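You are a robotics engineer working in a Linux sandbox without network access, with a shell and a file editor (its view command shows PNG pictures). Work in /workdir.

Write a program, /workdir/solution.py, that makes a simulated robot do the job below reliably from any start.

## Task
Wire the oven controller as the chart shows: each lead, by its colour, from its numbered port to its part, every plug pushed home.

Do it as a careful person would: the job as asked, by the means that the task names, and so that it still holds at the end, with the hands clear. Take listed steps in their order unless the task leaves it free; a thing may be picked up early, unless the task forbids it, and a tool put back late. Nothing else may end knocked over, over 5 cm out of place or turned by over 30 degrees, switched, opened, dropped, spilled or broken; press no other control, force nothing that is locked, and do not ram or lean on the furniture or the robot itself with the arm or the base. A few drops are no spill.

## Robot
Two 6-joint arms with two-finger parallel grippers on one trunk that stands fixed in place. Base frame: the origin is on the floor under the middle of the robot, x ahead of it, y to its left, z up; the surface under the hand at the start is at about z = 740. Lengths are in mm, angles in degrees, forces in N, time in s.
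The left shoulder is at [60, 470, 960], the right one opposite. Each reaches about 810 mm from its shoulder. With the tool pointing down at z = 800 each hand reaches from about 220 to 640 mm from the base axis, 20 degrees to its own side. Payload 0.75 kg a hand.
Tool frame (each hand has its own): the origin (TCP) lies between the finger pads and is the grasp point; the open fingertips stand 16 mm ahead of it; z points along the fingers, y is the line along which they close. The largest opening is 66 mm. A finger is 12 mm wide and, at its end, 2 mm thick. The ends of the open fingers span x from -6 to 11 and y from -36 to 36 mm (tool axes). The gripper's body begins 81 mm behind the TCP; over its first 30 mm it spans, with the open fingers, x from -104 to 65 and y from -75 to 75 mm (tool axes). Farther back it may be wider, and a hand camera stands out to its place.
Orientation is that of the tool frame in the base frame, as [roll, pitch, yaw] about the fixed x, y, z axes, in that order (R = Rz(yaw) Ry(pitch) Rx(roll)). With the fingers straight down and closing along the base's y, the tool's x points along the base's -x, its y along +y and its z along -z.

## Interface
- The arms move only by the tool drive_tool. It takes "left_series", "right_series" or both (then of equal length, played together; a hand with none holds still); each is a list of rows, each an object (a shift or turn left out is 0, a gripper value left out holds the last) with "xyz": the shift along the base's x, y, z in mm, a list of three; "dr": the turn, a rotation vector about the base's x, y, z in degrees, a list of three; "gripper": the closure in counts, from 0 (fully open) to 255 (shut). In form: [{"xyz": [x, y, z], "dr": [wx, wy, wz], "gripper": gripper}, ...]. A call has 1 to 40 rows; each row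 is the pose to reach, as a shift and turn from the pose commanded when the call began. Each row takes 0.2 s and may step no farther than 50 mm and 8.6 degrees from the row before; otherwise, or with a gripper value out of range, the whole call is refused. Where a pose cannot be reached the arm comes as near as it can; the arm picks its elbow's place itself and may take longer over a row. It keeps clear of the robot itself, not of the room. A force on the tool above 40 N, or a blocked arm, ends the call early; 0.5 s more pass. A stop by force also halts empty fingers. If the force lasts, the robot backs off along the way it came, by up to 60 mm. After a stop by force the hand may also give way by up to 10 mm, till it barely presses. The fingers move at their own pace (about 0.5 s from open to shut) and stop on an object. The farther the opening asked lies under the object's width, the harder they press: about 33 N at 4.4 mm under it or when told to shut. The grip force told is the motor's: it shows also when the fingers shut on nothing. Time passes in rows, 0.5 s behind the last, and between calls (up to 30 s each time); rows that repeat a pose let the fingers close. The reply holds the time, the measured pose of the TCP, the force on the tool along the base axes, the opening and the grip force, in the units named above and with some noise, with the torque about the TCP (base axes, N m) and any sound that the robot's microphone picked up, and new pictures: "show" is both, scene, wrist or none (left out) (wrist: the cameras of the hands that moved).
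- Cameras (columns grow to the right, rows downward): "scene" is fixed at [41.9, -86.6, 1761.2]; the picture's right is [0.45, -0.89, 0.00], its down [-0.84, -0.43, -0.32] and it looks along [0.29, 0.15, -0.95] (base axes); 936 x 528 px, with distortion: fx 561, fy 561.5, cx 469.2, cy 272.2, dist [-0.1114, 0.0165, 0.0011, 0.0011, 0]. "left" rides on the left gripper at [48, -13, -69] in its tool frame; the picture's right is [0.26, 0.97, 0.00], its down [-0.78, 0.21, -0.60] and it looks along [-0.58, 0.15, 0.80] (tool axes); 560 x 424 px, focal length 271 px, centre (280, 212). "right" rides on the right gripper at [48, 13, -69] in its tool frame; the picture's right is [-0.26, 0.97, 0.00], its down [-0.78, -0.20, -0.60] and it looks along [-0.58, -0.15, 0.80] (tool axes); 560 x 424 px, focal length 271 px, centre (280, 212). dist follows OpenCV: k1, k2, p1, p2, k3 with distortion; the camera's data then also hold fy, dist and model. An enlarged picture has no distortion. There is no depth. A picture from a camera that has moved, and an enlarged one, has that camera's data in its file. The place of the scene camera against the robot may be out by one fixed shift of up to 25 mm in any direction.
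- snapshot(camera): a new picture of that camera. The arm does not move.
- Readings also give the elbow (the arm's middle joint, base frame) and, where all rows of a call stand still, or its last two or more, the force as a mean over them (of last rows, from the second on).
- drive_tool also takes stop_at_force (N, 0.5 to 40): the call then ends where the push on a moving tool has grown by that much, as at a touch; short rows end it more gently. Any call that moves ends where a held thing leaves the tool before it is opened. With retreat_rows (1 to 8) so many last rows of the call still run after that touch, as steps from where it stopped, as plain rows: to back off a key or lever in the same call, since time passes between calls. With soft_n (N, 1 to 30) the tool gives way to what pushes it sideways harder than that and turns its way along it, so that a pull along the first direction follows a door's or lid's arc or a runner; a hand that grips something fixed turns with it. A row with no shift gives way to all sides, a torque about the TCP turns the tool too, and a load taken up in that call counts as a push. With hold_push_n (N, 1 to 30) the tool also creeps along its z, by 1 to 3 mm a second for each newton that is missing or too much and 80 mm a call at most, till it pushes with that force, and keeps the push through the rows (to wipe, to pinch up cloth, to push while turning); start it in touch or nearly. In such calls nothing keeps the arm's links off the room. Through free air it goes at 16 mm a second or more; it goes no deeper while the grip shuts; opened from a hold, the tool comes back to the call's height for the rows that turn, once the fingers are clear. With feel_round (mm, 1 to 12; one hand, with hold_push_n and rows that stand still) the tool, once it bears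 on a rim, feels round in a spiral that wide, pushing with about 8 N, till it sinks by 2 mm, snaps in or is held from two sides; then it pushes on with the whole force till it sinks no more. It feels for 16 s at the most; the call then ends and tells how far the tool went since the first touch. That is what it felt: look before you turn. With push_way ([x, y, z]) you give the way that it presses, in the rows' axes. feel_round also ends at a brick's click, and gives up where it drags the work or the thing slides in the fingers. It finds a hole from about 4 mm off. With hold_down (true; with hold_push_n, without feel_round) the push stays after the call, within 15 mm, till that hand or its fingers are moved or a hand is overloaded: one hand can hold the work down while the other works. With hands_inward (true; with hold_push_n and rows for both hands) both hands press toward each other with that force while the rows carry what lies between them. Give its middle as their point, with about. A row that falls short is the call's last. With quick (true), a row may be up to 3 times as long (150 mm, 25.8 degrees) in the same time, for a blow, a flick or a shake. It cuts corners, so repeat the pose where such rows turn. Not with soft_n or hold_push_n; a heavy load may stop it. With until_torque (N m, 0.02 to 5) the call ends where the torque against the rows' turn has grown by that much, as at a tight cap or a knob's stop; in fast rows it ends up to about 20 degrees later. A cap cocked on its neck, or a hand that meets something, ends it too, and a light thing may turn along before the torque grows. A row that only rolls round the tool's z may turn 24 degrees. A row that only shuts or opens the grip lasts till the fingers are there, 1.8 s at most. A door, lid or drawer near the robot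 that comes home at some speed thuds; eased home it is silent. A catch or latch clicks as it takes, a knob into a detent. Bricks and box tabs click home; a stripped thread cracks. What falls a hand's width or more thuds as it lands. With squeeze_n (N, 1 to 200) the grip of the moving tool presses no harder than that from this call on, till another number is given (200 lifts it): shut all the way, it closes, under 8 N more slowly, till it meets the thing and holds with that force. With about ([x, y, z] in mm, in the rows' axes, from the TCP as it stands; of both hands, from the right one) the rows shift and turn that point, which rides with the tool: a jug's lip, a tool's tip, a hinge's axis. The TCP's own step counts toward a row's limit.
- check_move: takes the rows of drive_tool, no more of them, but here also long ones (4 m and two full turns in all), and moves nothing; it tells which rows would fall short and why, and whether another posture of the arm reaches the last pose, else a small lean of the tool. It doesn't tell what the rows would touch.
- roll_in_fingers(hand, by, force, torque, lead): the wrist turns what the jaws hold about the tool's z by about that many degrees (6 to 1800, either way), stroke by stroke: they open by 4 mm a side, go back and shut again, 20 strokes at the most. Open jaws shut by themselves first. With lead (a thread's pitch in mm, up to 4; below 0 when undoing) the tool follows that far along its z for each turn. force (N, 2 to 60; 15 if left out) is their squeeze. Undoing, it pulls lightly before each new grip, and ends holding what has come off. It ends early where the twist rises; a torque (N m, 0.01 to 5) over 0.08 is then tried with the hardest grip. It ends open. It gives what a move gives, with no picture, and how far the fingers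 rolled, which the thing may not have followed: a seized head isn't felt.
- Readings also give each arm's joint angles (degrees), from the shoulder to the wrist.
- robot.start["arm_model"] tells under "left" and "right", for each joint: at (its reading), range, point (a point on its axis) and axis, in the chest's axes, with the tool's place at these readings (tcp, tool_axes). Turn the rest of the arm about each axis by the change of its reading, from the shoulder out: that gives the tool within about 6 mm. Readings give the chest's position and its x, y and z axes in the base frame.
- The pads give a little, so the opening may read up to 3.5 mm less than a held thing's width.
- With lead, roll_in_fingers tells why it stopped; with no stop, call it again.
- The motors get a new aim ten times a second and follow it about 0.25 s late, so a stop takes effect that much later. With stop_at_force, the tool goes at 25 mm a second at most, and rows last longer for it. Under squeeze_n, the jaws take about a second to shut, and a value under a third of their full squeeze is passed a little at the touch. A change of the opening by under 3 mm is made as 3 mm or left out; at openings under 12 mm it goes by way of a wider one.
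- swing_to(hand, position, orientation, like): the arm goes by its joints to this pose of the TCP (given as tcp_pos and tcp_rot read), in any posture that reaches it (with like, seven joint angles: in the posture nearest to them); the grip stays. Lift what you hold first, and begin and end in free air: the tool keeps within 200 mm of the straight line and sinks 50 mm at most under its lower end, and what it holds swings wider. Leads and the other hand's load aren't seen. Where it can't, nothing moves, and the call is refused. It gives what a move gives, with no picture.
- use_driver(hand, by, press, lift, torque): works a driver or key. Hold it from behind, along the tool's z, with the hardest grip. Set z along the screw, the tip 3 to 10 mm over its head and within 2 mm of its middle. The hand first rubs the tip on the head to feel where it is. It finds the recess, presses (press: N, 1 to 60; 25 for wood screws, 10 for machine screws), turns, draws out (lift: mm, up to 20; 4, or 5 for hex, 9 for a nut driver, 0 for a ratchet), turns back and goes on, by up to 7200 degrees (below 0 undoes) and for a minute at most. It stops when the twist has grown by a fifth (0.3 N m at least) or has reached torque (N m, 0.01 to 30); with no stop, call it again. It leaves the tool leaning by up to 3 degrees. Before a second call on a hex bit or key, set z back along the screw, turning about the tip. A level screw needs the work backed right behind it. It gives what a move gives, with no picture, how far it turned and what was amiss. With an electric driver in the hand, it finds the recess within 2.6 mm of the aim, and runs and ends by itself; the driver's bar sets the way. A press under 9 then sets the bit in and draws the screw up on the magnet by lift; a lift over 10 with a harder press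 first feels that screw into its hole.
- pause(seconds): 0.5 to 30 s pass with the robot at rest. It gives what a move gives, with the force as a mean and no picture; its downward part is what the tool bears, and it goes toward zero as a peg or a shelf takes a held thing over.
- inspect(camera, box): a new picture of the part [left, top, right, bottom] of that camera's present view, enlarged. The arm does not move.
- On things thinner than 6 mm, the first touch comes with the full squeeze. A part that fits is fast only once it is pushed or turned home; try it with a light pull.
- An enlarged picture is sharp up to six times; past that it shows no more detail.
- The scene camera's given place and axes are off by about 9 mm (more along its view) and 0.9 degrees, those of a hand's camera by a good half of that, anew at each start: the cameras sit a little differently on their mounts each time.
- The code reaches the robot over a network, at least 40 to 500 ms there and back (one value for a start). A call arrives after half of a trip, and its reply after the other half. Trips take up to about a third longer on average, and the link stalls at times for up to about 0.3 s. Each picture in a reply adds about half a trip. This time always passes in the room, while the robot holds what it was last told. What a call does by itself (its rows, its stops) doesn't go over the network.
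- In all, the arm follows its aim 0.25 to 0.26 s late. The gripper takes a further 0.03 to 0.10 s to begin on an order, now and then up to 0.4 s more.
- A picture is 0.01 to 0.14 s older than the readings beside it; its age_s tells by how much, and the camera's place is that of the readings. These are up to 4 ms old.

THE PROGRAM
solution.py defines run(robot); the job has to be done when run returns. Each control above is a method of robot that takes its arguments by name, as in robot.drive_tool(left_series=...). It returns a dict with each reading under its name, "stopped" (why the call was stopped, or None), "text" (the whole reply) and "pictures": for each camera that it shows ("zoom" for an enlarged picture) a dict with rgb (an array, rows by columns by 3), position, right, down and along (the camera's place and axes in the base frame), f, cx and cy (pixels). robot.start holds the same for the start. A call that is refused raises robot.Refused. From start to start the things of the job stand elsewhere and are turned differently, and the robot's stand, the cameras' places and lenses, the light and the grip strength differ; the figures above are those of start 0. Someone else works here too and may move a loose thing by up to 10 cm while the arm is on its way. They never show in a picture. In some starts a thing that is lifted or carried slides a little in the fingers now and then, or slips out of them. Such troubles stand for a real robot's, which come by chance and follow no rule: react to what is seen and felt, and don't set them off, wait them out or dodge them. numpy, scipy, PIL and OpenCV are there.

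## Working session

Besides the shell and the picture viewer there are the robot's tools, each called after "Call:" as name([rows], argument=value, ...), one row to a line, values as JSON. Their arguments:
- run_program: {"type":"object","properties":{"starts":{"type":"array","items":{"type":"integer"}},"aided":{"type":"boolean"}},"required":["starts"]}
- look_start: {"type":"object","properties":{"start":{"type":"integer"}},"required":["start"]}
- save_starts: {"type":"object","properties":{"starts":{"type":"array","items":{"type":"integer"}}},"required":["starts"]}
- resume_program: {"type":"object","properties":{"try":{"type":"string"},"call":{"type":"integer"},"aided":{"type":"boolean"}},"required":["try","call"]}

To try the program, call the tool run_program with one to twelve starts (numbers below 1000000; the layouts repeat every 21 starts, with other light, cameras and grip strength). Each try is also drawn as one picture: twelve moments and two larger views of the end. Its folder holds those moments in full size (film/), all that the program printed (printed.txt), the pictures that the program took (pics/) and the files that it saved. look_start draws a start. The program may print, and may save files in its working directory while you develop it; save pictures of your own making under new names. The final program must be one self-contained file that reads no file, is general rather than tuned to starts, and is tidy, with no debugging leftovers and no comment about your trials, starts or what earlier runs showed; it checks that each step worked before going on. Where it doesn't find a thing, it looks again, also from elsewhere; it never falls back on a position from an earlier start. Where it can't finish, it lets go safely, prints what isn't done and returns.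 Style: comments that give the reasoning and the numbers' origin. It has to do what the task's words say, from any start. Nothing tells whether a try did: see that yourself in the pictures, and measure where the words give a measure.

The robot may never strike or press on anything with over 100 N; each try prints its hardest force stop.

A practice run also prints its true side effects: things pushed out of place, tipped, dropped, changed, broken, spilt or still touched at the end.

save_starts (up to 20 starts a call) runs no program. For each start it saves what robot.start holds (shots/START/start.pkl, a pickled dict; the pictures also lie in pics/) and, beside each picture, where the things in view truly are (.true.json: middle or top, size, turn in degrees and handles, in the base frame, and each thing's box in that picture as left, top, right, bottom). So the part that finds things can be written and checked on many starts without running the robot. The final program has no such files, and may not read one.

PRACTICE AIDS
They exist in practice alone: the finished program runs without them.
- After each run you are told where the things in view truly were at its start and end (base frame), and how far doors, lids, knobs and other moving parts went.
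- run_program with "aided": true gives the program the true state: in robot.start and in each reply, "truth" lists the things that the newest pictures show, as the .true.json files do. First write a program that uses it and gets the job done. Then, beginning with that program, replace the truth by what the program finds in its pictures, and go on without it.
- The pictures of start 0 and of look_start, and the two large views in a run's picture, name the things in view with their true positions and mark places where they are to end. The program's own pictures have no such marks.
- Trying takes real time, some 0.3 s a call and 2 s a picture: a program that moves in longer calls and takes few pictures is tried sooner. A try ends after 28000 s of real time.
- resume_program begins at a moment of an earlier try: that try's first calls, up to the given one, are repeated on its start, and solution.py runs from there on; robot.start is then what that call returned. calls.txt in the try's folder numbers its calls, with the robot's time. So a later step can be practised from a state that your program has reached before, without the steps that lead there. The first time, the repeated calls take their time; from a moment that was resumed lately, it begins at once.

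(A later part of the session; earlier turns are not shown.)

```bash
cd /workdir && cat src/h_job.py
```

```text
# ---------------------------------------------------------------- the job


class Job:
    MOST_MOVES, MOST_TROUBLES = 90, 20  # making way, walking and plugging in take about 25 moves

    def __init__(self, robot):
        self.robot = robot
        self.arms = [Arm(robot, side) for side in ("left", "right")]
        self.busy = set(self.arms)  # the arms that are not parked
        self.table = Table()
        self.chart = {}  # colour: its port and its part
        self.wired = {}  # socket: the colour of the plug in it
        self.snapped = set()  # the sockets whose plug was heard going home
        self.snags = Counter()  # how often each lead has held a hand back
        self.presses = Counter()  # for each socket and arm; the arms take turns where both reach
        self.planner = None
        self.random = np.random.default_rng(0)

    # ------------------------------------------------------------ looking

    def find_bearings(self):
        """Finds the board in the scene picture and then in each hand's, which also
        shows how the arm's readings are off."""
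        scene = self.robot.start["pictures"]["scene"]
        for attempt in range(6):
            calibration = Calibration(*find_board(View(scene), attempt))
            for arm in self.arms:
                arm.calibration = calibration
            if all(arm.wake(attempt) for arm in self.arms):
                return
            for arm, side in zip(self.arms, (1, -1)):
                arm.go(inv(arm.board()) @ hand_pose((280 + 40 * (attempt % 2), side * (300 - 30 * attempt), 1000)))
            scene = self.robot.snapshot(camera="scene")["pictures"]["scene"]
        raise Trouble("the hand cameras do not find their fingers and the board")

    def use(self, arm):
        """Parks the other arm high over its own end of the table."""
        for other in self.busy - {arm}:
            place = np.array([-215, 450 if other.side == "left" else -590, 220])
            other.travel(hand_pose(place, other.facing(place)[1]))
        self.busy = {arm} - {None}

    def look(self, arm):
        view = arm.picture()
        located = arm.locate(view, self.wired)
        top = TopView(view, arm.camera(), located)
        self.table.note(top)
        log('plugs', *[f'{p.colour[0]}{flat(p.pose).round()}' for p in self.table.plugs])
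        return top

    def look_at(self, arm, place, height=Arm.TRAVEL_Z):
        self.use(arm)
        arm.travel(arm.outlook(place * [1, 1, 0], height), WIDEST)
        return self.look(arm)

    def nearest_arm(self, y):
        left, right = self.arms
        return left if carry(left.board(), y * Y)[1] > 0 else right

    def seek(self, colour):
        """Looks over the table, outward from where the lead was last, until its loose plugs are found."""
        near = self.table.last_y.get(colour, 0)
        for height in (200, 130):
            unseen = np.array([*product(range(TABLE_FRONT + 10, -20, 40), range(*TABLE_ENDS, 40), [0])])
            while len(unseen) and not self.planner.all_found(colour):
                place = unseen[np.argmin(np.linalg.norm(unseen - (-200, near, 0), axis=1))]
                top = self.look_at(self.nearest_arm(place[1]), place + self.random.uniform(-20, 20, 3), height)
                away = np.linalg.norm(unseen - place, axis=1)
                unseen = unseen[(away > 0) & ~(top.covers(unseen, 45) & (away < height))]
        if not self.planner.all_found(colour):
            if self.planner.loose(colour):  # the missing plug may hang over the table's edge, or lie under cords
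                move = self.planner.next_move(colour)
                self.carry_out(move, self.look_at(move.arm, move.plug.pose[:3, 3]))
            raise Trouble(f"a {colour} plug is nowhere to be seen")

    def survey(self):
        """Two pictures from each hand cover the stretch of table in front of the board."""
        for arm, side in zip(self.arms, (1, -1)):
            for y in (150, 340):
                arm.travel(hand_pose((-215, carry(inv(arm.board()), side * y * Y)[1], 230)))
                self.look(arm)
        self.busy = set()  # each now stands well on its own side

    def review(self):
        """Looks at the waiting leads again: the one just hoisted or wired may have dragged them along."""
        for plug in sorted(self.table.plugs, key=lambda plug: plug.pose[1, 3]):
            if self.planner.free_sockets(plug.colour) and not self.table.known(plug.colour, plug.pose):
                self.look_at(self.nearest_arm(plug.pose[1, 3]), plug.pose[:3, 3], 200)

    def look_up_chart(self):
        """Reads the chart over the top of the board, with the fingers raised out of the way."""
        middle = np.array([250, 20, 150])
        for (x, y), (arm, side) in product(((310, 200), (380, 120), (400, 270)), zip(self.arms, (1, -1))):
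            self.use(arm)
            place = carry(inv(arm.board()), (x, side * y, 1160))
            arm.travel(hand_pose(place, np.degrees(np.arctan2(*(middle - place)[1::-1])), 52))
            arm.locate(arm.picture(), self.wired)
            view = arm.enlarged(arm.camera(), middle, (150, 110))  # the card, with 100 mm to spare on each side
            mask_fingers(view, arm.mount, arm.opening)
            chart = read_chart(view, arm.camera())
            if chart:
                return chart
        raise Trouble("the chart could not be read")

    # ------------------------------------------------------------ handling

    def pick(self, move, top):
        """Lifts the plug. Gives the tool's pose in its frame, and whether other cords were near."""
        arm, colour = move.arm, move.plug.colour
        rolled = pose(roll=self.planner.lift(arm, move.plug.pose, Planner.hold(move.grip))[1])
        arm.go(shifted(move.plug.pose, 47 * Z) @ rolled @ Planner.hold(move.grip), opening=OPEN_TO_PICK)
        view = arm.picture()
        arm.locate(view, self.wired)
        place = find_lying(view, arm.camera(), move.plug)
        if place is None:
            raise Trouble(f"the {colour} plug is not under the hand")
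        cords = Cords(Plug(colour, place), [top, TopView(view, arm.camera())])
        along, aside = cords.way_in(self.random)
        log('cords', cords.near(), along, aside, cords.any_height.sum(), cords.low.sum())
        dump('cords.pkl', (NOW['call'], cords.any_height, cords.low, along, aside))
        hold = Planner.hold(move.grip, along)

        def over(height, aside=0):
            return place @ pose((0, aside, height)) @ rolled @ hold

        # The fingers come down shut and open just over the barrel. So they comb any
        # cord that hangs there aside, instead of closing round it together with the plug.
        arm.open_to(0)
        arm.go(over(40, aside), over(15, aside), pace=15)
        # Beside a close neighbour they open less, so that a tip goes down between the two.
        opening = np.clip(self.table.beside(move.plug, place @ pose(along * X)), 16, OPEN_TO_PICK)
        arm.open_to(opening)
        if apart(over(14), arm.tool()) > (opening - 2 * BARREL_RADIUS) / 5:
            arm.go(over(13))
        arm.go(over(0.5))
        self.table.forget(move.plug)
        self.table.stir(colour)
        arm.open_to(0)
        log('at grasp', gap(arm.tool() @ inv(hold), place @ rolled), opening, arm.opening)
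        if not arm.holds():
            raise Trouble(f"the fingers closed to {arm.opening} mm, not on the {colour} barrel")
        if cords.near():
            self.draw_out(arm, colour, place @ rolled, hold)
        return hold, cords.near()

    def draw_out(self, arm, colour, plug, hold):
        """Slides the held plug out from under other cords, as far as there is room. Backward frees
        its pin; forward leaves a cord behind the fingers. After a snag the other way is tried first."""
        def fits(place):
            tool = place @ hold
            return arm.strain(tool) + self.planner.room(tool, OPEN_TO_PICK) < 3 and carry(place, PIN_TIP * X)[0] < -10

        for way in np.roll((-1, 1), self.snags[colour]):
            places = [shifted(plug @ pose(way * far * X), 14 * Z) for far in (55, 40, 25, 0)]
            log('draw', way, [fits(p) for p in places])
            with suppress(HeldBack):
                return arm.creep(shifted(plug, 8 * Z) @ hold, next(filter(fits, places), places[-1]) @ hold)

    def lay(self, arm, colour, hold, spot, wary=False):
        """Lays the held plug on the spot, and looks where its cord has then pulled it."""
        roll = Planner.LAY_ROLLS[self.planner.lay_costs(arm, spot, hold).argmin()]
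        # A rolled hand has to stay so high that its lower finger can open over the table.
        down = shifted(spot, (1 + 13 * np.sin(np.radians(abs(roll)))) * Z) @ pose(roll=roll) @ hold
        arm.travel(shifted(down, 22 * Z), wary=wary)
        arm.go(down, pace=12)
        self.let_go(arm)
        self.table.last_y[colour] = spot[1, 3]
        self.planner.used.append((colour, spot))
        self.look_at(arm, spot[:3, 3])

    def hoist(self, move, hold):
        """Lifts the plug until the whole lead hangs free, which draws it out of the others and takes
        any twist out of it. The other plug is then set down, and the cord is paid out in a loop."""
        arm, colour, y = move.arm, move.plug.colour, move.plug.pose[1, 3]
        self.planner.hoists[colour] += 1
        for plug in self.planner.loose(colour):
            self.table.forget(plug)
        arm.creep(shifted(arm.tool(), 80 * Z), *(arm.aloft(y, *stage) for stage in RISING), within=20)
        arm.go(arm.aloft(move.landing, *CROSSING), pace=15)
        self.robot.pause(seconds=3)  # for the swing to die down
        for part, stage in zip((0, 0, 0.3, 1), PAYING_OUT):
            arm.go(arm.aloft(move.landing + part * (move.spot[1, 3] - move.landing), *stage), pace=15)
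        self.lay(arm, colour, hold, move.spot)
        self.table.last_y[colour] = move.landing

    def plug_in(self, arm, colour, hold, socket, wary):
        """Lines the plug up by the hand's camera, which sees both it and the board, and pushes it in."""
        arm.travel(in_line(socket, -22, self.planner.entry(arm, socket, hold)[1]) @ hold, wary=wary)
        # The socket's mouth takes a pin that is 2 mm off; should it miss twice, the aim is varied.
        for aside in ((0, 0), (0, 0), (0, 1.5), (0, -1.5), (1.5, 0), (-1.5, 0)):
            held = inv(arm.find_held(colour, inv(hold)))
            cost, roll = self.planner.entry(arm, socket, held)
            log('entry', socket, cost, roll)
            if not np.isfinite(cost):
                raise Trouble(f"the {colour} plug has shifted too far in the fingers")
            mouth = shifted(in_line(socket, 0, roll), (0, *aside))
            arm.go(shifted(mouth, -16 * X) @ held)
            arm.locate(arm.picture(), self.wired)
            if self.push(arm, socket, mouth, held, 0) > 6:
                self.wired[socket] = colour
                return self.let_go(arm)
            arm.go(shifted(mouth, -22 * X) @ held, push=0)
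        raise Trouble(f"the {colour} plug does not enter {socket}")

    def push(self, arm, socket, mouth, hold, touch, opening=None):
        """Pushes a plug on in short steps until it snaps home, and gives the depth reached. mouth is its
        pose at depth 0, touch the depth at which the push begins; there the fingers close to opening."""
        stroke = Stroke(arm, mouth, hold)
        for short in (11, 6, 2):  # a run-up takes up the joints' play
            stroke.go_to(touch - short)
        if opening:
            arm.open_to(opening)
        force, twisting = 0.0, False
        for _ in range(stroke.MOST_WIGGLES + 30):
            before = stroke.depth()
            reply = stroke.go_to(before + 3, force, twisting)
            depth = stroke.depth()
            log('PUSH', force, np.r_[depth, stroke.aside()[1:]], stroke.twist, reply.get('heard'), arm.force, stroke.wiggles)
            if "snap" in (reply.get("heard") or ""):
                self.snapped.add(socket)
                if not reply["stopped"]:  # it snaps up to 2 mm before the barrel meets the face
                    reply = stroke.go_to(depth + 3, np.clip(force + 3, 22, 28))
                break
            on_the_face = depth < min(5, before + 1) and force > 7
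            if reply["stopped"] or depth > stroke.END or stroke.wiggles == stroke.MOST_WIGGLES or on_the_face:
                break
            force = np.clip(force + 1.2 * (before + 3 - depth), 0, stroke.firmest())  # the arm gives by a mm for 1.2 N
            stroke.wiggles += depth < before + 1 and force == stroke.firmest()
            # The socket's spring takes 11 to 21 N from 19 mm on. A plug that sticks there is twisted, as room allows.
            room = self.planner.room(stroke.tool_at(HOME, stroke.twist_step), OPEN_TO_LET_GO, socket)
            sticks = 15 < depth < before + 1.5 and force > 12 and abs(stroke.twist) < 12
            twisting = sticks and np.isfinite(room) and stroke.bend(stroke.twist_step) > 10
        if not reply["stopped"]:
            arm.ease_off()
        return stroke.depth()

    def reach_for(self, socket, hold, depth):
        """Brings the open fingers of the better placed arm to this hold on a plug
        that is so deep in the socket. Gives the arm, and the plug's pose at depth 0."""
        arm = min(self.arms, key=lambda arm: self.planner.entry(arm, socket, hold)[0] + 4 * self.presses[socket, arm])
        roll = self.planner.entry(arm, socket, hold)[1]
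        plug = in_line(socket, depth, roll)
        self.use(arm)
        arm.travel(plug @ pose(28 * Z) @ hold, OPEN_TO_LET_GO)
        arm.locate(arm.picture(), self.wired)
        arm.go(plug @ hold)
        return arm, in_line(socket, 0, roll)

    def press_home(self, socket, standing):
        """Pushes a plug that stands out by its shoulder, with the fingers round the
        sleeve: there it cannot slide through them. Near 20 degrees' lean their front edges are upright."""
        hold = grip_on_plug(18, -BARREL_HALF - 5)
        arm, mouth = self.reach_for(socket, hold, HOME - standing - 14)
        self.presses[socket, arm] += 1
        self.push(arm, socket, mouth, hold, HOME - standing, 2 * SLEEVE_RADII[0] - 0.5)
        self.let_go(arm)
        return arm

    def unplug(self, socket, standing):
        """Draws out a plug that will not go home, as when a cord is caught under
        its shoulder. It goes far enough back for that cord to slip off the pin, and is laid down."""
        grip, depth = (25, 0), HOME - standing
        hold = Planner.hold(grip)
        arm, mouth = self.reach_for(socket, hold, depth)
        arm.open_to(2 * BARREL_RADIUS - 4.5)  # the full squeeze; yet fingers that slip off cannot tear at the cord
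        for pull in range(0, 33, 4):
            arm.go(shifted(mouth, (depth - 8) * X) @ hold, push=-pull)
            depth = (inv(mouth) @ arm.tool() @ inv(hold))[0, 3]
            log('PULL', pull, depth, arm.opening, arm.force)
            if depth < 10 or not arm.holds():  # the socket grips only the last 20 mm of the pin's way
                break
        if depth >= 10 or not arm.holds():
            return self.let_go(arm)
        plug = Plug(self.strike_off(socket), lying(in_line(socket, -60)))
        with suppress(HeldBack):
            arm.go(shifted(mouth, -10 * X) @ hold, push=0)
            arm.creep(shifted(mouth, -60 * X) @ hold)
        self.put_down(Move(0, plug, arm, grip, None, None), hold, False)

    def let_go(self, arm):
        """Opens and rises clear, first back along the fingers."""
        arm.open_to(max(OPEN_TO_LET_GO, arm.opening))
        clear = shifted(arm.tool(), -20 * arm.tool()[:3, 2])
        arm.go(clear, shifted(clear, 25 * Z), push=0)

    def carry_out(self, move, top):
        """Makes the move. If it fails, the hand is emptied and that grip becomes dearer."""
        arm, colour = move.arm, move.plug.colour
        hold = Planner.hold(move.grip)
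        try:
            hold, wary = self.pick(move, top)
            if move.landing is not None:
                self.hoist(move, hold)
            elif move.socket is None:
                self.lay(arm, colour, hold, move.spot, wary)
            else:
                self.plug_in(arm, colour, hold, move.socket, wary)
        except Trouble as trouble:
            caught = isinstance(trouble, HeldBack)
            self.snags[colour] += caught
            self.planner.failures[colour, arm.side, move.grip] += 0.7
            self.put_down(move, hold, caught)
            raise

    def put_down(self, move, hold, caught):
        """Gets rid of the plug after a failure. If its cord is caught, only the way back is safe."""
        arm = move.arm
        for spot in [self.planner.refuge(move), move.plug.pose @ pose((-15, 0, 4))][caught:]:
            if arm.holds() and (arm.tool() @ inv(hold))[2, 3] > 4 * BARREL_RADIUS:
                with suppress(HeldBack):
                    return self.lay(arm, move.plug.colour, hold, spot, wary=caught)
        self.let_go(arm)

    # ------------------------------------------------------------ checking

    def standing_out(self, top, socket):
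        """How far the plug in this socket is from home, or None if the picture does not show it there."""
        def shows(points):
            return top.view.shows(top.view.pixels(top.camera, points)) & (points[:, 0] < 0.5)

        if top is None or not top.located:
            return None
        guess = in_line(socket, HOME - 4)
        plug = find_barrel(top.view, top.camera, self.wired[socket], guess, (9, 0.8, 1.5), shows, 0.6)
        log('seat', socket, None if plug is None else -BARREL_HALF - plug[0, 3])
        return None if plug is None else -BARREL_HALF - plug[0, 3]

    def strike_off(self, socket):
        """Notes that the socket is empty again. Gives the colour of the plug that was in it."""
        colour = self.wired.pop(socket)
        self.snapped.discard(socket)
        self.table.last_y[colour] = SOCKETS[socket]
        return colour

    def secure(self, socket, arm, top=None):
        """Sees to it that this plug is home, or else left to be plugged in anew.
        Gives the last view, which may serve for the next socket."""
        standing, heard = self.standing_out(top, socket), False
        for presses in range(4):
            for aside, height in ((0, 105), (45, 105), (-45, 105), (0, 150)):
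                if standing is None:
                    top = self.look_at(arm, np.array([-55, SOCKETS[socket] + aside, 0]), height)
                    standing = self.standing_out(top, socket)
            if standing is None:
                self.strike_off(socket)
                return top
            # The pictures tell the gap to about 1 mm, and a cord in it keeps it at 3. A plug is
            # pressed if in doubt. One that was never heard going home is judged more strictly.
            heard = heard or socket in self.snapped
            if presses:
                allowed = 1.8 if heard else 1.0
            else:
                allowed = 0.9 if heard else -np.inf
            if standing < allowed:
                self.snapped.add(socket)
                return top
            self.snapped.discard(socket)
            if presses < 3:
                arm, standing = self.press_home(socket, standing), None
        self.unplug(socket, standing)
        raise Trouble(f"the plug in {socket} does not go home")

    def check_all(self):
        """Later leads may have tugged at earlier ones, so every plug is looked at again."""
        top = None
        for socket in sorted(self.wired, key=SOCKETS.get):
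            near = top is not None and abs(top.camera[1, 3] - SOCKETS[socket]) < 140
            top = self.secure(socket, self.nearest_arm(SOCKETS[socket]), top if near else None)

    # ------------------------------------------------------------ the whole

    def advance(self, colour, bay):
        """One move of this lead, planned again after fresh looks at where it ends and begins."""
        looked = top = None
        for looks in range(9):
            self.seek(colour)
            move = self.planner.next_move(colour, bay, looked)
            log('MOVE', move.plug.colour, flat(move.plug.pose), move.arm.side, move.grip, move.socket or flat(move.spot), move.cost, bay and tuple(map(round, bay)), '' if move.landing is None else f'HOIST {move.landing}')
            if move.spot is not None and looks < 3 and not self.table.known(colour, move.spot):
                looked = None
                self.look_at(move.arm, move.spot[:3, 3], 200)
            elif looked and self.busy == {looked.arm} == {move.arm} and apart(looked.plug.pose, move.plug.pose) < 25:
                self.carry_out(move, top)
                if move.socket:
                    self.secure(move.socket, move.arm)
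                if move.landing is not None or not self.planner.free_sockets(colour):
                    self.review()
                return
            else:
                looked, top = move, self.look_at(move.arm, move.plug.pose[:3, 3])
        raise Trouble(f"the {colour} plugs do not lie still")

    def wire(self):
        self.find_bearings()
        self.survey()
        self.chart = self.look_up_chart()
        self.planner = Planner(self.arms, self.table, self.chart, self.wired)
        self.work()

    def work(self):
        """Move by move, each planned from what was last seen, until every plug is seen to be home."""
        troubles, colour = Counter(), None
        for _ in range(self.MOST_MOVES):
            try:
                open_leads = [lead for lead in self.chart if self.planner.free_sockets(lead)]
                if not open_leads:
                    self.check_all()
                    if len(self.snapped) == len(SOCKETS):
                        return
                    continue
                # A lead that keeps giving trouble waits until the others are done.
                least = min(troubles[lead] // 4 for lead in open_leads)
                hopeful = [lead for lead in open_leads if troubles[lead] // 4 == least]
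                for colour in hopeful:
                    self.seek(colour)
                if all(map(self.planner.all_found, hopeful)):
                    colour, bay = self.planner.next_lead(hopeful)
                    self.advance(colour, bay)
            except Trouble as trouble:
                print("Trying again:", trouble)
                log('TROUBLE', trouble)
                troubles[colour] += 1
                if sum(troubles.values()) > self.MOST_TROUBLES:
                    break

    def finish(self):
        """Takes the hands away and tells what is left undone."""
        for arm in self.busy:
            with suppress(Trouble):
                if arm.holds():
                    self.let_go(arm)
        with suppress(Trouble):
            self.use(None)
        undone = [socket for socket in SOCKETS if socket not in self.snapped]
        print(f"Not done: no plug is known to be home in {', '.join(undone)}." if undone else "All ten plugs are home.")


def run(robot):
    job = Job(robot)
    try:
        job.wire()
    except (Trouble, robot.Refused) as trouble:
        print("Giving up:", trouble)
    finally:
        job.finish()
```

```bash
cd /workdir && cat src/f_hand.py src/d_arms.py
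```

```text
class Trouble(Exception):
    """A step has not worked out; the plan is made anew from what is then seen."""


class HeldBack(Trouble):
    """A hand has not got where it was sent: something is in its way, or a cord is caught."""


class Arm:
    """One arm with its hand and camera. Poses are in the board's frame and true,
    that is, with the calibration's offsets taken in."""

    STIFFNESS = np.array([2.7, 4.0, 6.0, 1.1, 1.8, 1.3])  # N m a degree: the readings' torque over the joints' lag
    TRAVEL_Z = 120.0  # here the rail and the housing pass over the tallest knob

    def __init__(self, robot, side):
        self.robot, self.side, self.calibration = robot, side, None
        chest = frame(np.transpose(robot.start["chest axes"]), robot.start["chest position"])
        self.kinematics = Kinematics(robot.start["arm_model"][side], chest)
        self.play = Play()
        self.read(robot.start)
        self.first_posture = robot.start[side + "_joint angles"]
        self.aim = self.resting_aim()  # the pose last commanded, from which the rows count
        self.first_view = View(robot.start["pictures"][side])
        self.nominal = self.mount = inv(self.told) @ self.first_view.told

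    def read(self, reply):
        axes = Rotation.from_euler("xyz", reply[self.side + "_tcp_rot"], degrees=True).as_matrix()
        self.told = frame(axes, reply[self.side + "_tcp_pos"])
        self.joints = self.kinematics.inverse(self.told, np.array(reply[self.side + "_joint angles"])[TURNING])
        self.opening = reply[self.side + "_opening"]
        self.force = np.array(reply[self.side + "_contact_force"])

    def resting_aim(self):
        """The command that holds a hand at rest here, with each joint in the middle of its play."""
        slopes = self.kinematics.forward(self.joints)[1]
        return self.kinematics.forward(self.joints + self.play.lead(0, slopes))[0]

    def board(self):
        return self.calibration.board(self.side)

    def tool(self):
        true = self.joints + self.calibration.offsets(self.side, self.joints)
        return inv(self.board()) @ self.kinematics.forward(true)[0]

    def camera(self):
        return self.tool() @ self.mount

    def joints_for(self, goal, near):
        true = self.kinematics.inverse(self.board() @ goal, near)
        return true - self.calibration.offsets(self.side, near)

    def strain(self, goal):
        return self.kinematics.strain(self.board() @ goal)

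    def ways(self, start, end):
        """The way each joint turns from one pose to the other."""
        joints = self.joints_for(start, self.joints)
        return Play.ways(self.joints_for(end, joints) - joints)

    def reading(self, start, end, push):
        """The force that the motors will tell on this way: the push and their own friction."""
        slopes = self.kinematics.forward(self.joints_for(start, self.joints))[1]
        levers = np.vstack([slopes[:3], np.degrees(slopes[3:]) / 1000])
        friction = np.linalg.solve(levers.T, self.ways(start, end) * Play.HALF * self.STIFFNESS)
        return np.linalg.norm(friction[3:] + push * X)

    def holds(self):
        """The pads give, so a barrel of 14 mm reads as about 12.5."""
        return 10.5 < self.opening < 14

    def picture(self):
        view = View(self.robot.snapshot(camera=self.side)["pictures"][self.side])
        mask_fingers(view, self.mount, self.opening)
        record(self, view)
        return view

    def enlarged(self, camera, point, half):
        """A picture of what lies within half (pixels across and down) of point; camera is in the same frame."""
        middle = np.clip(self.first_view.pixels(camera, point), half, self.first_view.size - half)
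        box = [int(side) for side in np.r_[middle - half, middle + half]]
        return View(self.robot.inspect(camera=self.side, box=box)["pictures"]["zoom"])

    def wake(self, attempt):
        """Finds the fingers and the board in a first picture; tells whether it could.
        Against a dark background the fingers show only in part, so a better view is tried first."""
        view = View(self.robot.snapshot(camera=self.side)["pictures"][self.side])
        mount, share = find_mount(view, self.nominal, self.opening, attempt)
        if share < 0.88 - 0.05 * attempt:
            return False
        self.mount = mount
        mask_fingers(view, mount, self.opening)
        return self.locate(view, ())

    def find_held(self, colour, expected):
        """The held plug's pose in the tool's frame, from an enlarged picture of the fingertips."""
        view = self.enlarged(self.mount, expected[:3, 3], (106, 80))
        held = find_barrel(view, self.mount, colour, expected, (4, 2.5, 8),
                           lambda points: clear_of_fingers(points, self.mount[:3, 3], self.opening), 0.42)
        if held is None:
            raise Trouble(f"the {colour} plug does not sit well in the fingers")
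        return held

    def locate(self, view, wired):
        """Improves the calibration with what the picture shows of the board. Tells whether it could."""
        camera, slopes, prior = self.calibration.predict(self)
        empty = [name for name in SOCKETS if name not in wired]
        start, least = np.zeros(6), 20
        if np.sqrt(np.trace(prior[:3, :3])) > 1.0:  # degrees; too vague to go for the nearest edges
            root, score = np.linalg.cholesky(prior), board_score(view, camera)
            best, _ = search(lambda z: score(z @ root.T) - 0.5 * (z ** 2).sum(1), np.ones(6),
                             [(1, 2000), (0.4, 800), (0.2, 400), (0.1, 300), (0.05, 300)])
            start, least = root @ best, 100
        # A true match finds 85 % of the outline or more. One that has locked
        # on to neighbouring edges finds less, and is then tried from other starts.
        fits = []
        for scatter in np.random.default_rng(0).normal(size=(8, 6)) * [0.2, 0.2, 0.2, 4, 3, 3]:
            fits.append(Fit([view], lambda eye: board_outline(eye, empty), lambda x: nudge(camera, x), prior,
                            (12, 8, 5, 3, 2, 2) if fits else (7, 5, 3, 2, 2), start + scatter * bool(fits)))
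            if fits[-1].share > 0.85:
                break
        fit = max(fits, key=lambda fit: fit.found)
        good = fit.found >= least and fit.share > 0.7
        log('locate', self.side, fit.x, fit.found, fit.share, good, len(fits))
        if good:
            self.calibration.update(slopes, prior, fit)
        return good

    def order(self, control, **arguments):
        try:
            reply = control(**arguments)
        except self.robot.Refused as refusal:
            raise Trouble(f"a move was refused: {refusal}") from refusal
        self.read(reply)
        return reply

    def send(self, aims, opening=None):
        """Drives through commanded poses. Gives the reply; its "stopped" tells of an early end."""
        steps = []
        for before, aim in zip([self.aim] + aims, aims):
            change = gap(aim, before)
            count = int(max(np.linalg.norm(change[3:]) / 48, np.linalg.norm(change[:3]) / 8.3)) + 1
            steps += [nudge(before, change * k / count) for k in range(1, count + 1)]
        grip = {} if opening is None else {"gripper": int(round(255 * (1 - opening / WIDEST)))}
        for first in range(0, len(steps), 40):
            changes = [gap(step, self.aim) for step in steps[first:first + 40]]
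            rows = [{"xyz": change[3:].tolist(), "dr": change[:3].tolist(), **grip} for change in changes]
            reply = self.order(self.robot.drive_tool, **{self.side + "_series": rows})
            self.aim = nudge(self.aim, changes[-1])
            log('send', self.side, len(rows), self.tool()[:3, 3], 'q', self.joints.round(), 'lag', self.kinematics.inverse(self.aim, self.joints) - self.joints, 'F', self.force, self.opening, reply['stopped'] or '', *[l for l in reply['text'].split('\n') if 'heard' in l])
            if reply["stopped"] or "out of reach" in reply["text"]:
                self.lose_aim()
                break
        return reply

    def lose_aim(self):
        """The robot has given up the pose that was asked, so the rows count from about where the hand is."""
        self.play.restart()
        self.aim = self.resting_aim()

    def ease_off(self):
        """Takes a push back, 12 mm of command at a time. The robot may give up a blocked pose between calls,
        without a word, and going on would then pull. A command 28 mm ahead that still holds shows as 5 N or more."""
        for _ in range(7):
            ahead = gap(self.aim, self.resting_aim())
            far = np.linalg.norm(ahead[3:])
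            if far > 28 and -self.force @ ahead[3:] / far < 2:
                self.lose_aim()
            elif far > 28:
                self.send([nudge(self.aim, -ahead * 12 / far)] * 2)
        self.go(self.tool(), push=0)

    def go(self, *goals, pace=35.0, ways=None, push=None, aside=0.0, opening=None, within=25.0):
        """Straight lines through the goals, pace mm a row, each joint commanded
        ahead by its play in the way it turns (or in the given ways). With push, a
        force along x in N, the hand is in touch with something: each joint then also gets
        the command that its share of that load bends out of it, so the hand stays in line."""
        here, joints, aims = self.tool(), self.joints, []
        first = joints
        for goal in goals:
            change = gap(goal, here)
            count = int(max(np.linalg.norm(change[3:]) / pace, np.linalg.norm(change[:3]) / 6)) + 1
            for k in range(1, count + 1):
                before, joints = joints, self.joints_for(nudge(here, change * k / count), joints)
                turning = Play.ways((joints - before) * count) if ways is None else ways
                slopes = self.kinematics.forward(joints)[1]
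                lead = self.play.lead(turning, slopes)
                if push is not None:
                    lead += np.degrees(slopes[3:].T) / 1000 @ self.board()[:3, :3] @ (push * X + aside) / self.STIFFNESS
                aims.append(self.kinematics.forward(joints + lead)[0])
            here = goal
        reply = self.send(aims + aims[-1:], opening)
        log('   miss', gap(self.tool(), here))
        if not push and apart(self.aim, self.told) > 70:  # a command that still held would have tripped the force stop
            self.lose_aim()
        if push is not None:
            return reply
        held_back = apart(here, self.tool()) > within
        tugged = held_back and self.holds()  # a cord's pull is not to be learnt as play
        if apart(self.aim, aims[-1]) < 0.01 and not tugged:
            if held_back:
                self.play.doubt()  # it may be the play that is wrong, and not the hand that is caught
            if ways is not None:
                turning = turning * ((self.joints - first) * turning > 0.03)  # only those that did turn so
            lags = self.kinematics.inverse(self.aim, self.joints) - self.joints
            self.play.learn(turning, slopes, lags, np.linalg.norm(joints - first))
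        if held_back or reply["stopped"]:
            raise HeldBack(f"the {self.side} hand was held back")
        return reply

    def creep(self, *goals, within=10.0):
        """A call for each 20 mm, so that a cord drawing taut is felt before
        it is tugged. The hand then goes back the way it came."""
        trail = [self.tool()]
        try:
            for goal in goals:
                start, change = trail[-1], gap(goal, trail[-1])
                count = int(np.linalg.norm(change[3:]) / 20) + 1
                for k in range(1, count + 1):
                    trail.append(nudge(start, change * k / count))
                    self.go(trail[-1], within=within)
        except HeldBack:
            self.go(*trail[-2::-1])
            raise

    def facing(self, place):
        """The level way from the shoulder to place, and its heading."""
        way = unit((place - carry(inv(self.board()), self.kinematics.shoulder)) * [1, 1, 0])
        return way, np.degrees(np.arctan2(way[..., 1], way[..., 0]))

    def unwind(self):
        """No straight line brings back a wrist that has flipped over or run up against a stop.
        Shoulder and elbow then lift the hand into free air, where it swings to the posture that it began in."""
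        twist, bend, roll = self.joints[3:]
        if self.holds() or bend > 0 and abs(twist) < 110 and abs(roll) < 170:
            return
        place = np.array([-170, self.tool()[1, 3], 280])  # clear of the board and of the trunk
        goal = hand_pose(place, self.facing(place)[1])
        eased = self.joints * [1, 1, 1, 0.9, 1, 0.85]  # off the stops
        raised = np.r_[self.joints_for(goal, np.take(self.first_posture, TURNING))[:3], eased[3:]]
        self.send([self.kinematics.forward(joints)[0] for joints in np.linspace(eased, raised, 15)])
        log('RAISED', self.side, self.tool()[:3, 3], self.joints.round())
        if self.tool()[2, 3] < 220:
            raise HeldBack(f"the {self.side} hand does not rise")
        goal = self.board() @ goal
        self.order(self.robot.swing_to, hand=self.side, position=goal[:3, 3].tolist(), like=list(self.first_posture),
                   orientation=Rotation.from_matrix(goal[:3, :3]).as_euler("xyz", degrees=True).tolist())
        log('UNWIND', self.side, self.tool()[:3, 3], self.joints.round())
        self.lose_aim()

    def travel(self, goal, opening=None, wary=False):
        """Up, across and down to goal. A long turn goes by way of facing outward,
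        as the other way round would wind the wrist up."""
        self.unwind()
        start, end = (shifted(T, max(self.TRAVEL_Z - T[2, 3], 0) * Z) for T in (self.tool(), goal))
        first, last = (wrapped(heading_of(T @ FINGERS_DOWN) - self.facing(T[:3, 3])[1]) for T in (start, end))
        between = spaced([*start[:3, 3], first], [*end[:3, 3], last], int(abs(last - first) / 100))
        way = [start, *(hand_pose(place, self.facing(place)[1] + turned) for *place, turned in between), end]
        way = [T for T in way if min(np.abs(gap(T, other)).max() for other in (self.tool(), goal)) > 10]
        if wary:
            self.creep(*way, goal)
        else:
            self.go(*way, goal, pace=45, opening=opening)

    def outlook(self, place, height):
        """A pose from which place shows in the half of the picture that the fingers
        leave free: between straight under the camera and 35 degrees ahead."""
        way, heading = self.facing(place)
        poses = []
        for back, lean in ((0.2, 0), (0.4, 0), (0.6, 8), (0.8, 15), (1.1, 25)):
            x, y, _ = place - back * height * way
            poses.append(hand_pose((min(x, -45), y, height), heading, lean))
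        return poses[np.argmin(self.strain(np.array(poses)) + 0.3 * np.arange(len(poses)))]

    def aloft(self, y, x, z, lean):
        """A pose high over the table that faces outward and leans about so far, as the arm's reach allows."""
        place, leans = np.array([x, y, z], float), np.arange(0, 91, 10)
        poses = np.array([hand_pose(place, self.facing(place)[1], each) for each in leans])
        return poses[np.argmin(self.strain(poses) + ((leans - lean) / 40) ** 2)]

    def open_to(self, opening):
        self.send([self.aim], opening)


class Stroke:
    """The hand's way as it pushes a plug in. mouth is the plug's pose at depth 0, hold the tool's in the plug's frame.

    An elbow that stretches adds 20 N or more of friction to the force reading, which would trip the 40 N stop.
    So once the pin is guided, the hand swings a little about the plug, just so that the elbow bends instead."""

    GUIDED, END = 13.0, HOME + 4  # depths; the hand goes past home if the plug slides in the fingers
    ROLLS, PITCHES = (0, -0.25, 0.25, -0.5, 0.5), (0, 0.2, 0.42)  # the swings to choose from, in degrees a mm
    MOST_WIGGLES = 48
    TWIST = 1.5  # degrees a step: enough to keep all joints sliding, so that their friction does not swallow the push

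    def __init__(self, arm, mouth, hold):
        self.arm, self.mouth, self.hold = arm, mouth, hold
        self.pads = carry(hold, ((TIP_FRONT + TIP_BACK) / 2, 0, TIP_Z - 4))[0] * X
        self.twist, self.wiggles = 0.0, 0
        self.swing = min(product(self.ROLLS, self.PITCHES), key=self.price)
        self.twist_step = min((-self.TWIST, self.TWIST),
                              key=lambda twist: arm.reading(self.tool_at(20), self.tool_at(21, 2 * twist), 20))
        log('swing', self.swing, arm.reading(self.tool_at(20), self.tool_at(HOME), 20))

    def bend(self, twist, swing=None):
        """The wrist's bend at the stroke's end. Near zero the wrist would flip over."""
        return self.arm.joints_for(self.tool_at(self.END, twist, swing), self.arm.joints)[4]

    def price(self, swing):
        """The force reading with this swing, and a surcharge in N: any swing loads the pin sideways."""
        reading = self.arm.reading(self.tool_at(20, 0, swing), self.tool_at(HOME, 0, swing), 20)
        return reading + 4 * abs(swing[0]) + 12 * swing[1] + 5 * max(0, 13 - self.bend(0, swing))

    def depth(self):
        return carry(inv(self.mouth) @ self.arm.tool() @ inv(self.hold), self.pads)[0] - self.pads[0]

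    def tool_at(self, depth, twist=0.0, swing=None):
        """The tool's pose with the plug so deep, and twisted on by so much more."""
        roll, pitch = np.multiply(swing or self.swing, max(0, depth - self.GUIDED))
        turned = pose(depth * X + self.pads, pitch=pitch, roll=roll + self.twist + twist)
        return self.mouth @ turned @ pose(-self.pads) @ self.hold

    def firmest(self):
        """The socket's spring takes 11 to 21 N. The push grows only slowly past that, as force tightens a jam."""
        return 20 + self.wiggles / 4

    def aside(self):
        """The force across the pin. It sweeps to and fro, eight steps along each line: up, sideways, then askew."""
        angle = np.radians((90, 0, 45, 135)[self.wiggles // 8 % 4])
        return 0.6 * self.firmest() * np.sin(np.pi * self.wiggles / 4) * (np.cos(angle) * Y + np.sin(angle) * Z)

    def go_to(self, depth, force=None, twisting=False):
        twist = self.twist_step * twisting
        self.twist += twist
        ahead = 1 if depth > self.GUIDED else -1  # the joints' ways are taken on this side of where the swing begins
        ways = ahead * self.arm.ways(self.tool_at(depth), self.tool_at(depth + 10 * ahead, 7 * twist))
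        return self.arm.go(self.tool_at(depth), ways=ways, push=force, aside=self.aside())
# ---------------------------------------------------------------- the arms

TURNING = [0, 1, 3, 4, 5, 6]  # the third of the seven joint readings is fixed


class Kinematics:
    """The arm as robot.start describes it, in the base frame."""

    def __init__(self, model, chest):
        self.rest = np.array(model["at"])[TURNING]
        self.points = carry(chest, model["point"])[TURNING]
        self.axes = unit(np.array(model["axis"])[TURNING]) @ chest[:3, :3].T
        self.tool = chest @ frame(np.transpose(model["tool_axes"]), model["tcp"])
        self.shoulder = self.points[1]
        chain = [self.shoulder, self.points[2], self.points[4], self.tool[:3, 3]]
        self.upper, self.fore, self.hand = np.linalg.norm(np.diff(chain, axis=0), axis=1)

    def forward(self, joints):
        """The tool's pose, and its change for a degree of each joint."""
        T, axes, points = np.eye(4), [], []
        for axis, point, R in zip(self.axes, self.points, turn(self.axes * (joints - self.rest)[:, None])):
            axes.append(T[:3, :3] @ axis)
            points.append(carry(T, point))
            link = pose(point - R @ point)
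            link[:3, :3] = R
            T = T @ link
        T = T @ self.tool
        return T, np.vstack([np.transpose(axes), np.radians(np.cross(axes, T[:3, 3] - points)).T])

    def inverse(self, goal, joints):
        """The joint angles for goal, in the posture of the given ones."""
        for _ in range(40):
            T, slopes = self.forward(joints)
            step = np.linalg.solve(slopes.T @ slopes + 1e-3 * np.eye(6), slopes.T @ gap(goal, T))
            joints = joints + step / max(1, np.abs(step).max() / 15)
            if np.abs(step).max() < 1e-3:
                break
        return joints

    def strain(self, T):
        """For one pose or many: 0 where it is easy, about 1 near the limits,
        infinite past them. A stretched arm reads much friction as force, and a
        straight wrist has to spin for every small move."""
        closing, fingers = T[..., :3, 1], T[..., :3, 2]
        wrist = T[..., :3, 3] - self.hand * fingers - self.shoulder
        reach = np.linalg.norm(wrist, axis=-1)
        slack, out = self.upper + self.fore - reach, unit(wrist * [1, 1, 0])
        cosine = (reach ** 2 + self.fore ** 2 - self.upper ** 2) / (2 * reach * self.fore)
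        rise = (np.arcsin(wrist[..., 2] / reach) - np.arccos(np.clip(cosine, -1, 1)))[..., None]
        forearm, under = np.cos(rise) * out + np.sin(rise) * Z, np.sin(rise) * out - np.cos(rise) * Z
        bend = np.degrees(np.arccos(np.clip((forearm * fingers).sum(-1), -1, 1)))
        # The hand must not lean past the forearm, nor roll by over 162 of its 175 degrees.
        roll = (unit(np.cross(forearm, fingers)) * closing).sum(-1)
        wound = ((under * fingers).sum(-1) < -0.03) | (roll < np.cos(np.radians(162)))
        # Low down, the robot keeps the hand's body off its own stand (limits from check_move).
        nearest = 245 + 85 * fingers[..., 0] + 90 * fingers[..., 1] ** 2
        stand = np.where(T[..., 2, 3] < 850, T[..., 0, 3] - nearest, np.inf)
        strain = sum((np.maximum(0, easy - margin) / scale) ** 2
                     for margin, easy, scale in ((slack, 110, 75), (bend, 24, 12), (stand, 18, 14)))
        return np.where((slack < 22) | (reach < 170) | (bend < 14) | (stand < 3) | wound, np.inf, strain)


class Calibration:
    """A Kalman filter for where the board stands and what the readings are off by.
    For each arm it holds six steady offsets of the joints, six small ones that hold only
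    near the posture of the last picture (sag and play), and a small error of the arm's seat."""

    STEADY = np.array([1.5, 1.5, 1.5, 3.0, 3.0, 3.0])  # degrees; the hand is off by 2 to 6
    LOCAL = np.array([0.05, 0.07, 0.1, 0.1, 0.1, 0.1])  # this and the next: the scatter of the camera's measured pose
    SEAT = np.array([0.25, 0.25, 0.25, 3.0, 3.0, 3.0])

    def __init__(self, place, heading):
        self.state = np.r_[heading, place, np.zeros(36)]
        # The scene camera places the board to about 25 mm; the table's height is given.
        spread = np.r_[2.0, 25, 25, 3, np.tile(np.r_[self.STEADY, self.LOCAL, self.SEAT], 2)]
        self.covariance = np.diag(spread ** 2)
        self.posture = {}

    @staticmethod
    def slots(side):
        first = 4 if side == "left" else 22
        return [slice(start, start + 6) for start in range(first, first + 18, 6)]

    def board(self, side):
        """The board's pose in the base frame, as this arm has it."""
        return nudge(pose(self.state[1:4], self.state[0]), self.state[self.slots(side)[2]])

    def memory(self, side, joints):
        return np.exp(-np.linalg.norm(joints - self.posture.get(side, joints)) / 50)

    def offsets(self, side, joints):
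        steady, local, _ = self.slots(side)
        return self.state[steady] + self.memory(side, joints) * self.state[local]

    def predict(self, arm):
        """The camera's pose on the board, its slopes to the state, and its covariance."""
        steady, local, seat = self.slots(arm.side)
        kept = max(self.memory(arm.side, arm.joints) - 0.01, 0)
        self.posture[arm.side] = arm.joints
        self.state[local] *= kept
        self.covariance[local] *= kept
        self.covariance[:, local] *= kept
        self.covariance[local, local] += np.diag((1 - kept ** 2) * self.LOCAL ** 2)
        camera = arm.camera()
        slopes = np.zeros((6, len(self.state)))
        for k in np.r_[:4, steady, seat]:
            self.state[k] += 0.01
            slopes[:, k] = gap(arm.camera(), camera) / 0.01
            self.state[k] -= 0.01
        slopes[:, local] = slopes[:, steady]
        return camera, slopes, slopes @ self.covariance @ slopes.T + np.diag(np.repeat([0.03, 0.2], 3) ** 2)

    def update(self, slopes, prior, fit):
        gain = self.covariance @ slopes.T @ np.linalg.inv(prior)
        self.state += gain @ fit.x
        self.covariance -= gain @ (prior - fit.covariance) @ gain.T


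class Play:
    """How far each joint trails its command. Friction holds a joint until the command
    is half a band ahead of the band's middle, which gravity shifts. And rows count from a command
    that the robot does not tell, at the start or after a stop. A Kalman filter learns the six
    middles, the six half bands and the error of that command from every free move."""

    HALF = np.array([0.17, 1.2, 0.45, 0.17, 0.19, 0.2])  # degrees: half the lag's change when a joint reverses
    SAG = np.array([0, 0.31, 0, 0, 0, 0])  # the shoulder's, in degrees for each mm that a degree lifts the elbow
    SCATTER = np.array([0.10, 0.13, 0.15, 0.3, 0.2, 0.35])  # what this model leaves unexplained
    MIDDLE, MEMORY = 0.3, 80.0  # degrees: how far a middle wanders, and over how long a move

    def __init__(self):
        self.state = np.r_[np.zeros(6), self.HALF, np.zeros(6)]
        self.covariance = np.diag(np.r_[np.full(6, self.MIDDLE), 0.2 * self.HALF, np.zeros(6)] ** 2)
        self.doubt()

    @staticmethod
    def ways(step):
        """Each joint's direction; one that is as good as there rests inside its band."""
        return np.clip(step / 0.06, -1, 1)

    @staticmethod
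    def shares(ways, slopes):
        """What each part of the state adds to each joint's lag."""
        return np.hstack([np.eye(6), np.eye(6) * ways, np.linalg.inv(slopes)])

    def lead(self, ways, slopes):
        return self.SAG * (slopes[5, 1] - slopes[5, 2]) + self.shares(ways, slopes) @ self.state

    def doubt(self):
        """The command may be off by about a degree and 8 mm."""
        self.covariance[12:, 12:] += np.diag(np.repeat([1.0, 8.0], 3) ** 2)

    def restart(self):
        """The rows count from a new command, so what was learnt of the old one is void."""
        self.state[12:] = self.covariance[12:] = self.covariance[:, 12:] = 0
        self.doubt()

    def learn(self, ways, slopes, lags, travel):
        kept = np.r_[np.full(6, np.exp(-(travel + 1) / self.MEMORY)), np.ones(12)]
        self.state *= kept
        self.covariance = self.covariance * np.outer(kept, kept) + np.diag((1 - kept ** 2) * self.MIDDLE ** 2)
        for j in np.flatnonzero(np.abs(ways) > 0.5):
            shares = self.shares(ways, slopes)[j]
            spread = self.covariance @ shares
            variance = shares @ spread + self.SCATTER[j] ** 2
            bound = 3 * np.sqrt(variance)  # more is a tug, not friction
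            self.state += spread / variance * np.clip((lags - self.lead(ways, slopes))[j], -bound, bound)
            self.covariance -= np.outer(spread, spread) / variance
```

```bash
cd /workdir && cat dev/wig.py dev/tail_ab.py dev/seats.py dev/final.py build.sh
```

```text
# statistics of the pushes: wiggles needed, and the side force at which a stalled plug moved on
import re,glob,sys,collections,numpy as np
P=[]
for run in sorted(sum((glob.glob(f'runs/{p}_*') for p in sys.argv[1:]),[])):
    cur=None; entry=None
    for l in open(run+'/log.txt'):
        m=re.search(r'send (\w+) ',l)
        if m:
            side=m[1]
            if cur and 'stopped' in l: cur['stop']=(re.search(r'limit at (\d+)|blocked|left the',l) or ['?'])[0]
        m=re.search(r'entry (.*) (\S+) (\S+)$',l)
        if m: entry=m[1]
        m=re.search(r'\[(\d+) .*swing (\(.*\))',l)
        if m: cur=dict(run=run[5:],n=int(m[1]),side=side,entry=entry or 'press',swing=m[2],rows=[],stop='',snap=False,ab=None); P.append(cur); entry=None
        m=re.search(r'AB (\S+)',l)
        if m: cur['ab']=float(m[1])
        m=re.search(r'PUSH (\S+) \[([^\]]*)\] (\S+) (\S+) \[([^\]]*)\] (\d+)',l)
        if m: cur['rows'].append([float(m[1]),*map(float,m[2].split()),float(m[3]),np.linalg.norm(np.array(m[5].split(),float)),int(m[6])]); cur['snap']|=m[4]=='snap'
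        if 'seat' in l: cur=None
P=[p for p in P if p['rows'] and max(r[1] for r in p['rows'])>10]
for ab in sorted({p['ab'] for p in P},key=str):
    for kind in ('port','part','press'):
        v=[p for p in P if p['ab']==ab and kind==('port' if 'port' in p['entry'] else 'press' if p['entry']=='press' else 'part')]
        if v: print(ab,kind,len(v),'miss',sum(not p['snap'] for p in v),'wiggles',sorted(int(p['rows'][-1][6]) for p in v if p['rows'][-1][6]),'read90',np.percentile([max(r[5] for r in p['rows']) for p in v],90).round())
for p in P:
    if not p['snap']: r=p['rows'][-1]; print('MISS',p['run'],p['n'],p['entry'],p['side'],p['swing'],p['ab'],f"F{r[0]:.0f} d{r[1]:.1f} w{r[6]} a{r[2]:.0f},{r[3]:.0f}",p['stop'])
G=collections.defaultdict(list)
for p in P:
    R=np.array(p['rows'])
    for a,b in zip(R,R[1:]):
        if b[6]>a[6]: G[(round(b[2]/7)*(1 if p['side']=='left' else -1),round(b[3]/7))].append(b[1]-a[1])
print('advance by (inward, up)/7N:',{k:(len(v),round(float(np.mean(v)),1)) for k,v in sorted(G.items()) if len(v)>=3})


plain_stroke = Stroke.__init__
COIN = np.random.default_rng()
def stroke_init(self, *a):
    self.TWIST = 1.5 * COIN.integers(2)
    plain_stroke(self, *a)
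    log('AB', self.TWIST)
Stroke.__init__ = stroke_init
plain_run = run
def run(robot):
    plain_run(Tape(robot))
import re,glob,sys,collections
first=[];allv=[]
for run in sorted(glob.glob('runs/0[2-9][0-9]_*')):
    if not glob.glob(run+'/log.txt'): continue
    if len(sys.argv)>1 and sys.argv[1] not in run: continue
    snap=None; hist=collections.defaultdict(list)
    for l in open(run+'/log.txt'):
        if 'swing' in l: snap=False
        if 'PUSH' in l and 'snap' in l: snap=True
        m=re.search(r'seat (.*) (\S+)$',l)
        if m and m[2]!='None':
            hist[m[1]].append(('' if snap is None else 'S' if snap else 'n')+m[2]); snap=None
    for k,h in hist.items():
        allv.append(h)
        if any(x[0]=='n' for x in h) or max(float(x.lstrip('Sn')) for x in h)>1.3: print(run[5:],k,*h)
import numpy as np
v=np.array([float(x.lstrip('S')) for h in allv for x in h if not any(y[0]=='n' for y in h)]); print(len(allv),len(v),np.percentile(v,[0,1,10,50,90,99,100]))
# builds the clean solution.py from src (no logging), and checks it
import re,glob,ast,builtins,sys
parts=[open(f).read().strip('\n') for f in sorted(glob.glob('/workdir/src/[a-h]_*.py'))]
text='\n\n\n'.join(parts)+'\n'
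text=''.join(l for l in text.splitlines(True) if not re.match(r'\s*(log|record|dump)\(',l))
text=re.sub(r'\n{4,}','\n\n\n',text)
tree=ast.parse(text)
open(sys.argv[1] if len(sys.argv)>1 else '/workdir/solution.py','w').write(text)
loads={n.id for n in ast.walk(tree) if isinstance(n,ast.Name) and isinstance(n.ctx,ast.Load)}
attrs={n.attr for n in ast.walk(tree) if isinstance(n,ast.Attribute) and isinstance(n.ctx,ast.Load)}
defs={n.name for n in ast.walk(tree) if isinstance(n,(ast.FunctionDef,ast.ClassDef))}
stores={n.id for n in ast.walk(tree) if isinstance(n,ast.Name) and isinstance(n.ctx,ast.Store)}
args={n.arg for n in ast.walk(tree) if isinstance(n,ast.arg)}
imports={a.asname or a.name for n in ast.walk(tree) if isinstance(n,(ast.Import,ast.ImportFrom)) for a in n.names}
exc={n.name for n in ast.walk(tree) if isinstance(n,ast.ExceptHandler)}
print('undefined',loads-defs-stores-args-imports-exc-set(dir(builtins)))
print('unused',(defs|stores|imports|{n.attr for n in ast.walk(tree) if isinstance(n,ast.Attribute) and isinstance(n.ctx,ast.Store)})-loads-attrs-{'run','__init__','_'})
for f in ast.walk(tree):
    if isinstance(f,ast.FunctionDef):
        L={n.id for n in ast.walk(f) if isinstance(n,ast.Name) and isinstance(n.ctx,ast.Load)}
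        S={n.id for n in ast.walk(f) if isinstance(n,ast.Name) and isinstance(n.ctx,ast.Store)}|{a.arg for a in f.args.args}
        if S-L-{'_','self'}: print('  in',f.name,S-L-{'_','self'})
for k,l in enumerate(text.splitlines(),1):
    if len(l)>120: print(k,len(l),l)
print(len(text.splitlines()),'lines')
#!/bin/bash
# dev build: parts + debug + a tail (default dev/tail.py records a tape)
cd /workdir; cat src/a_*.py src/debug.py src/[b-z]_*.py ${@:-dev/tail.py} > solution.py; python3 -c "import ast;ast.parse(open('solution.py').read())"
```

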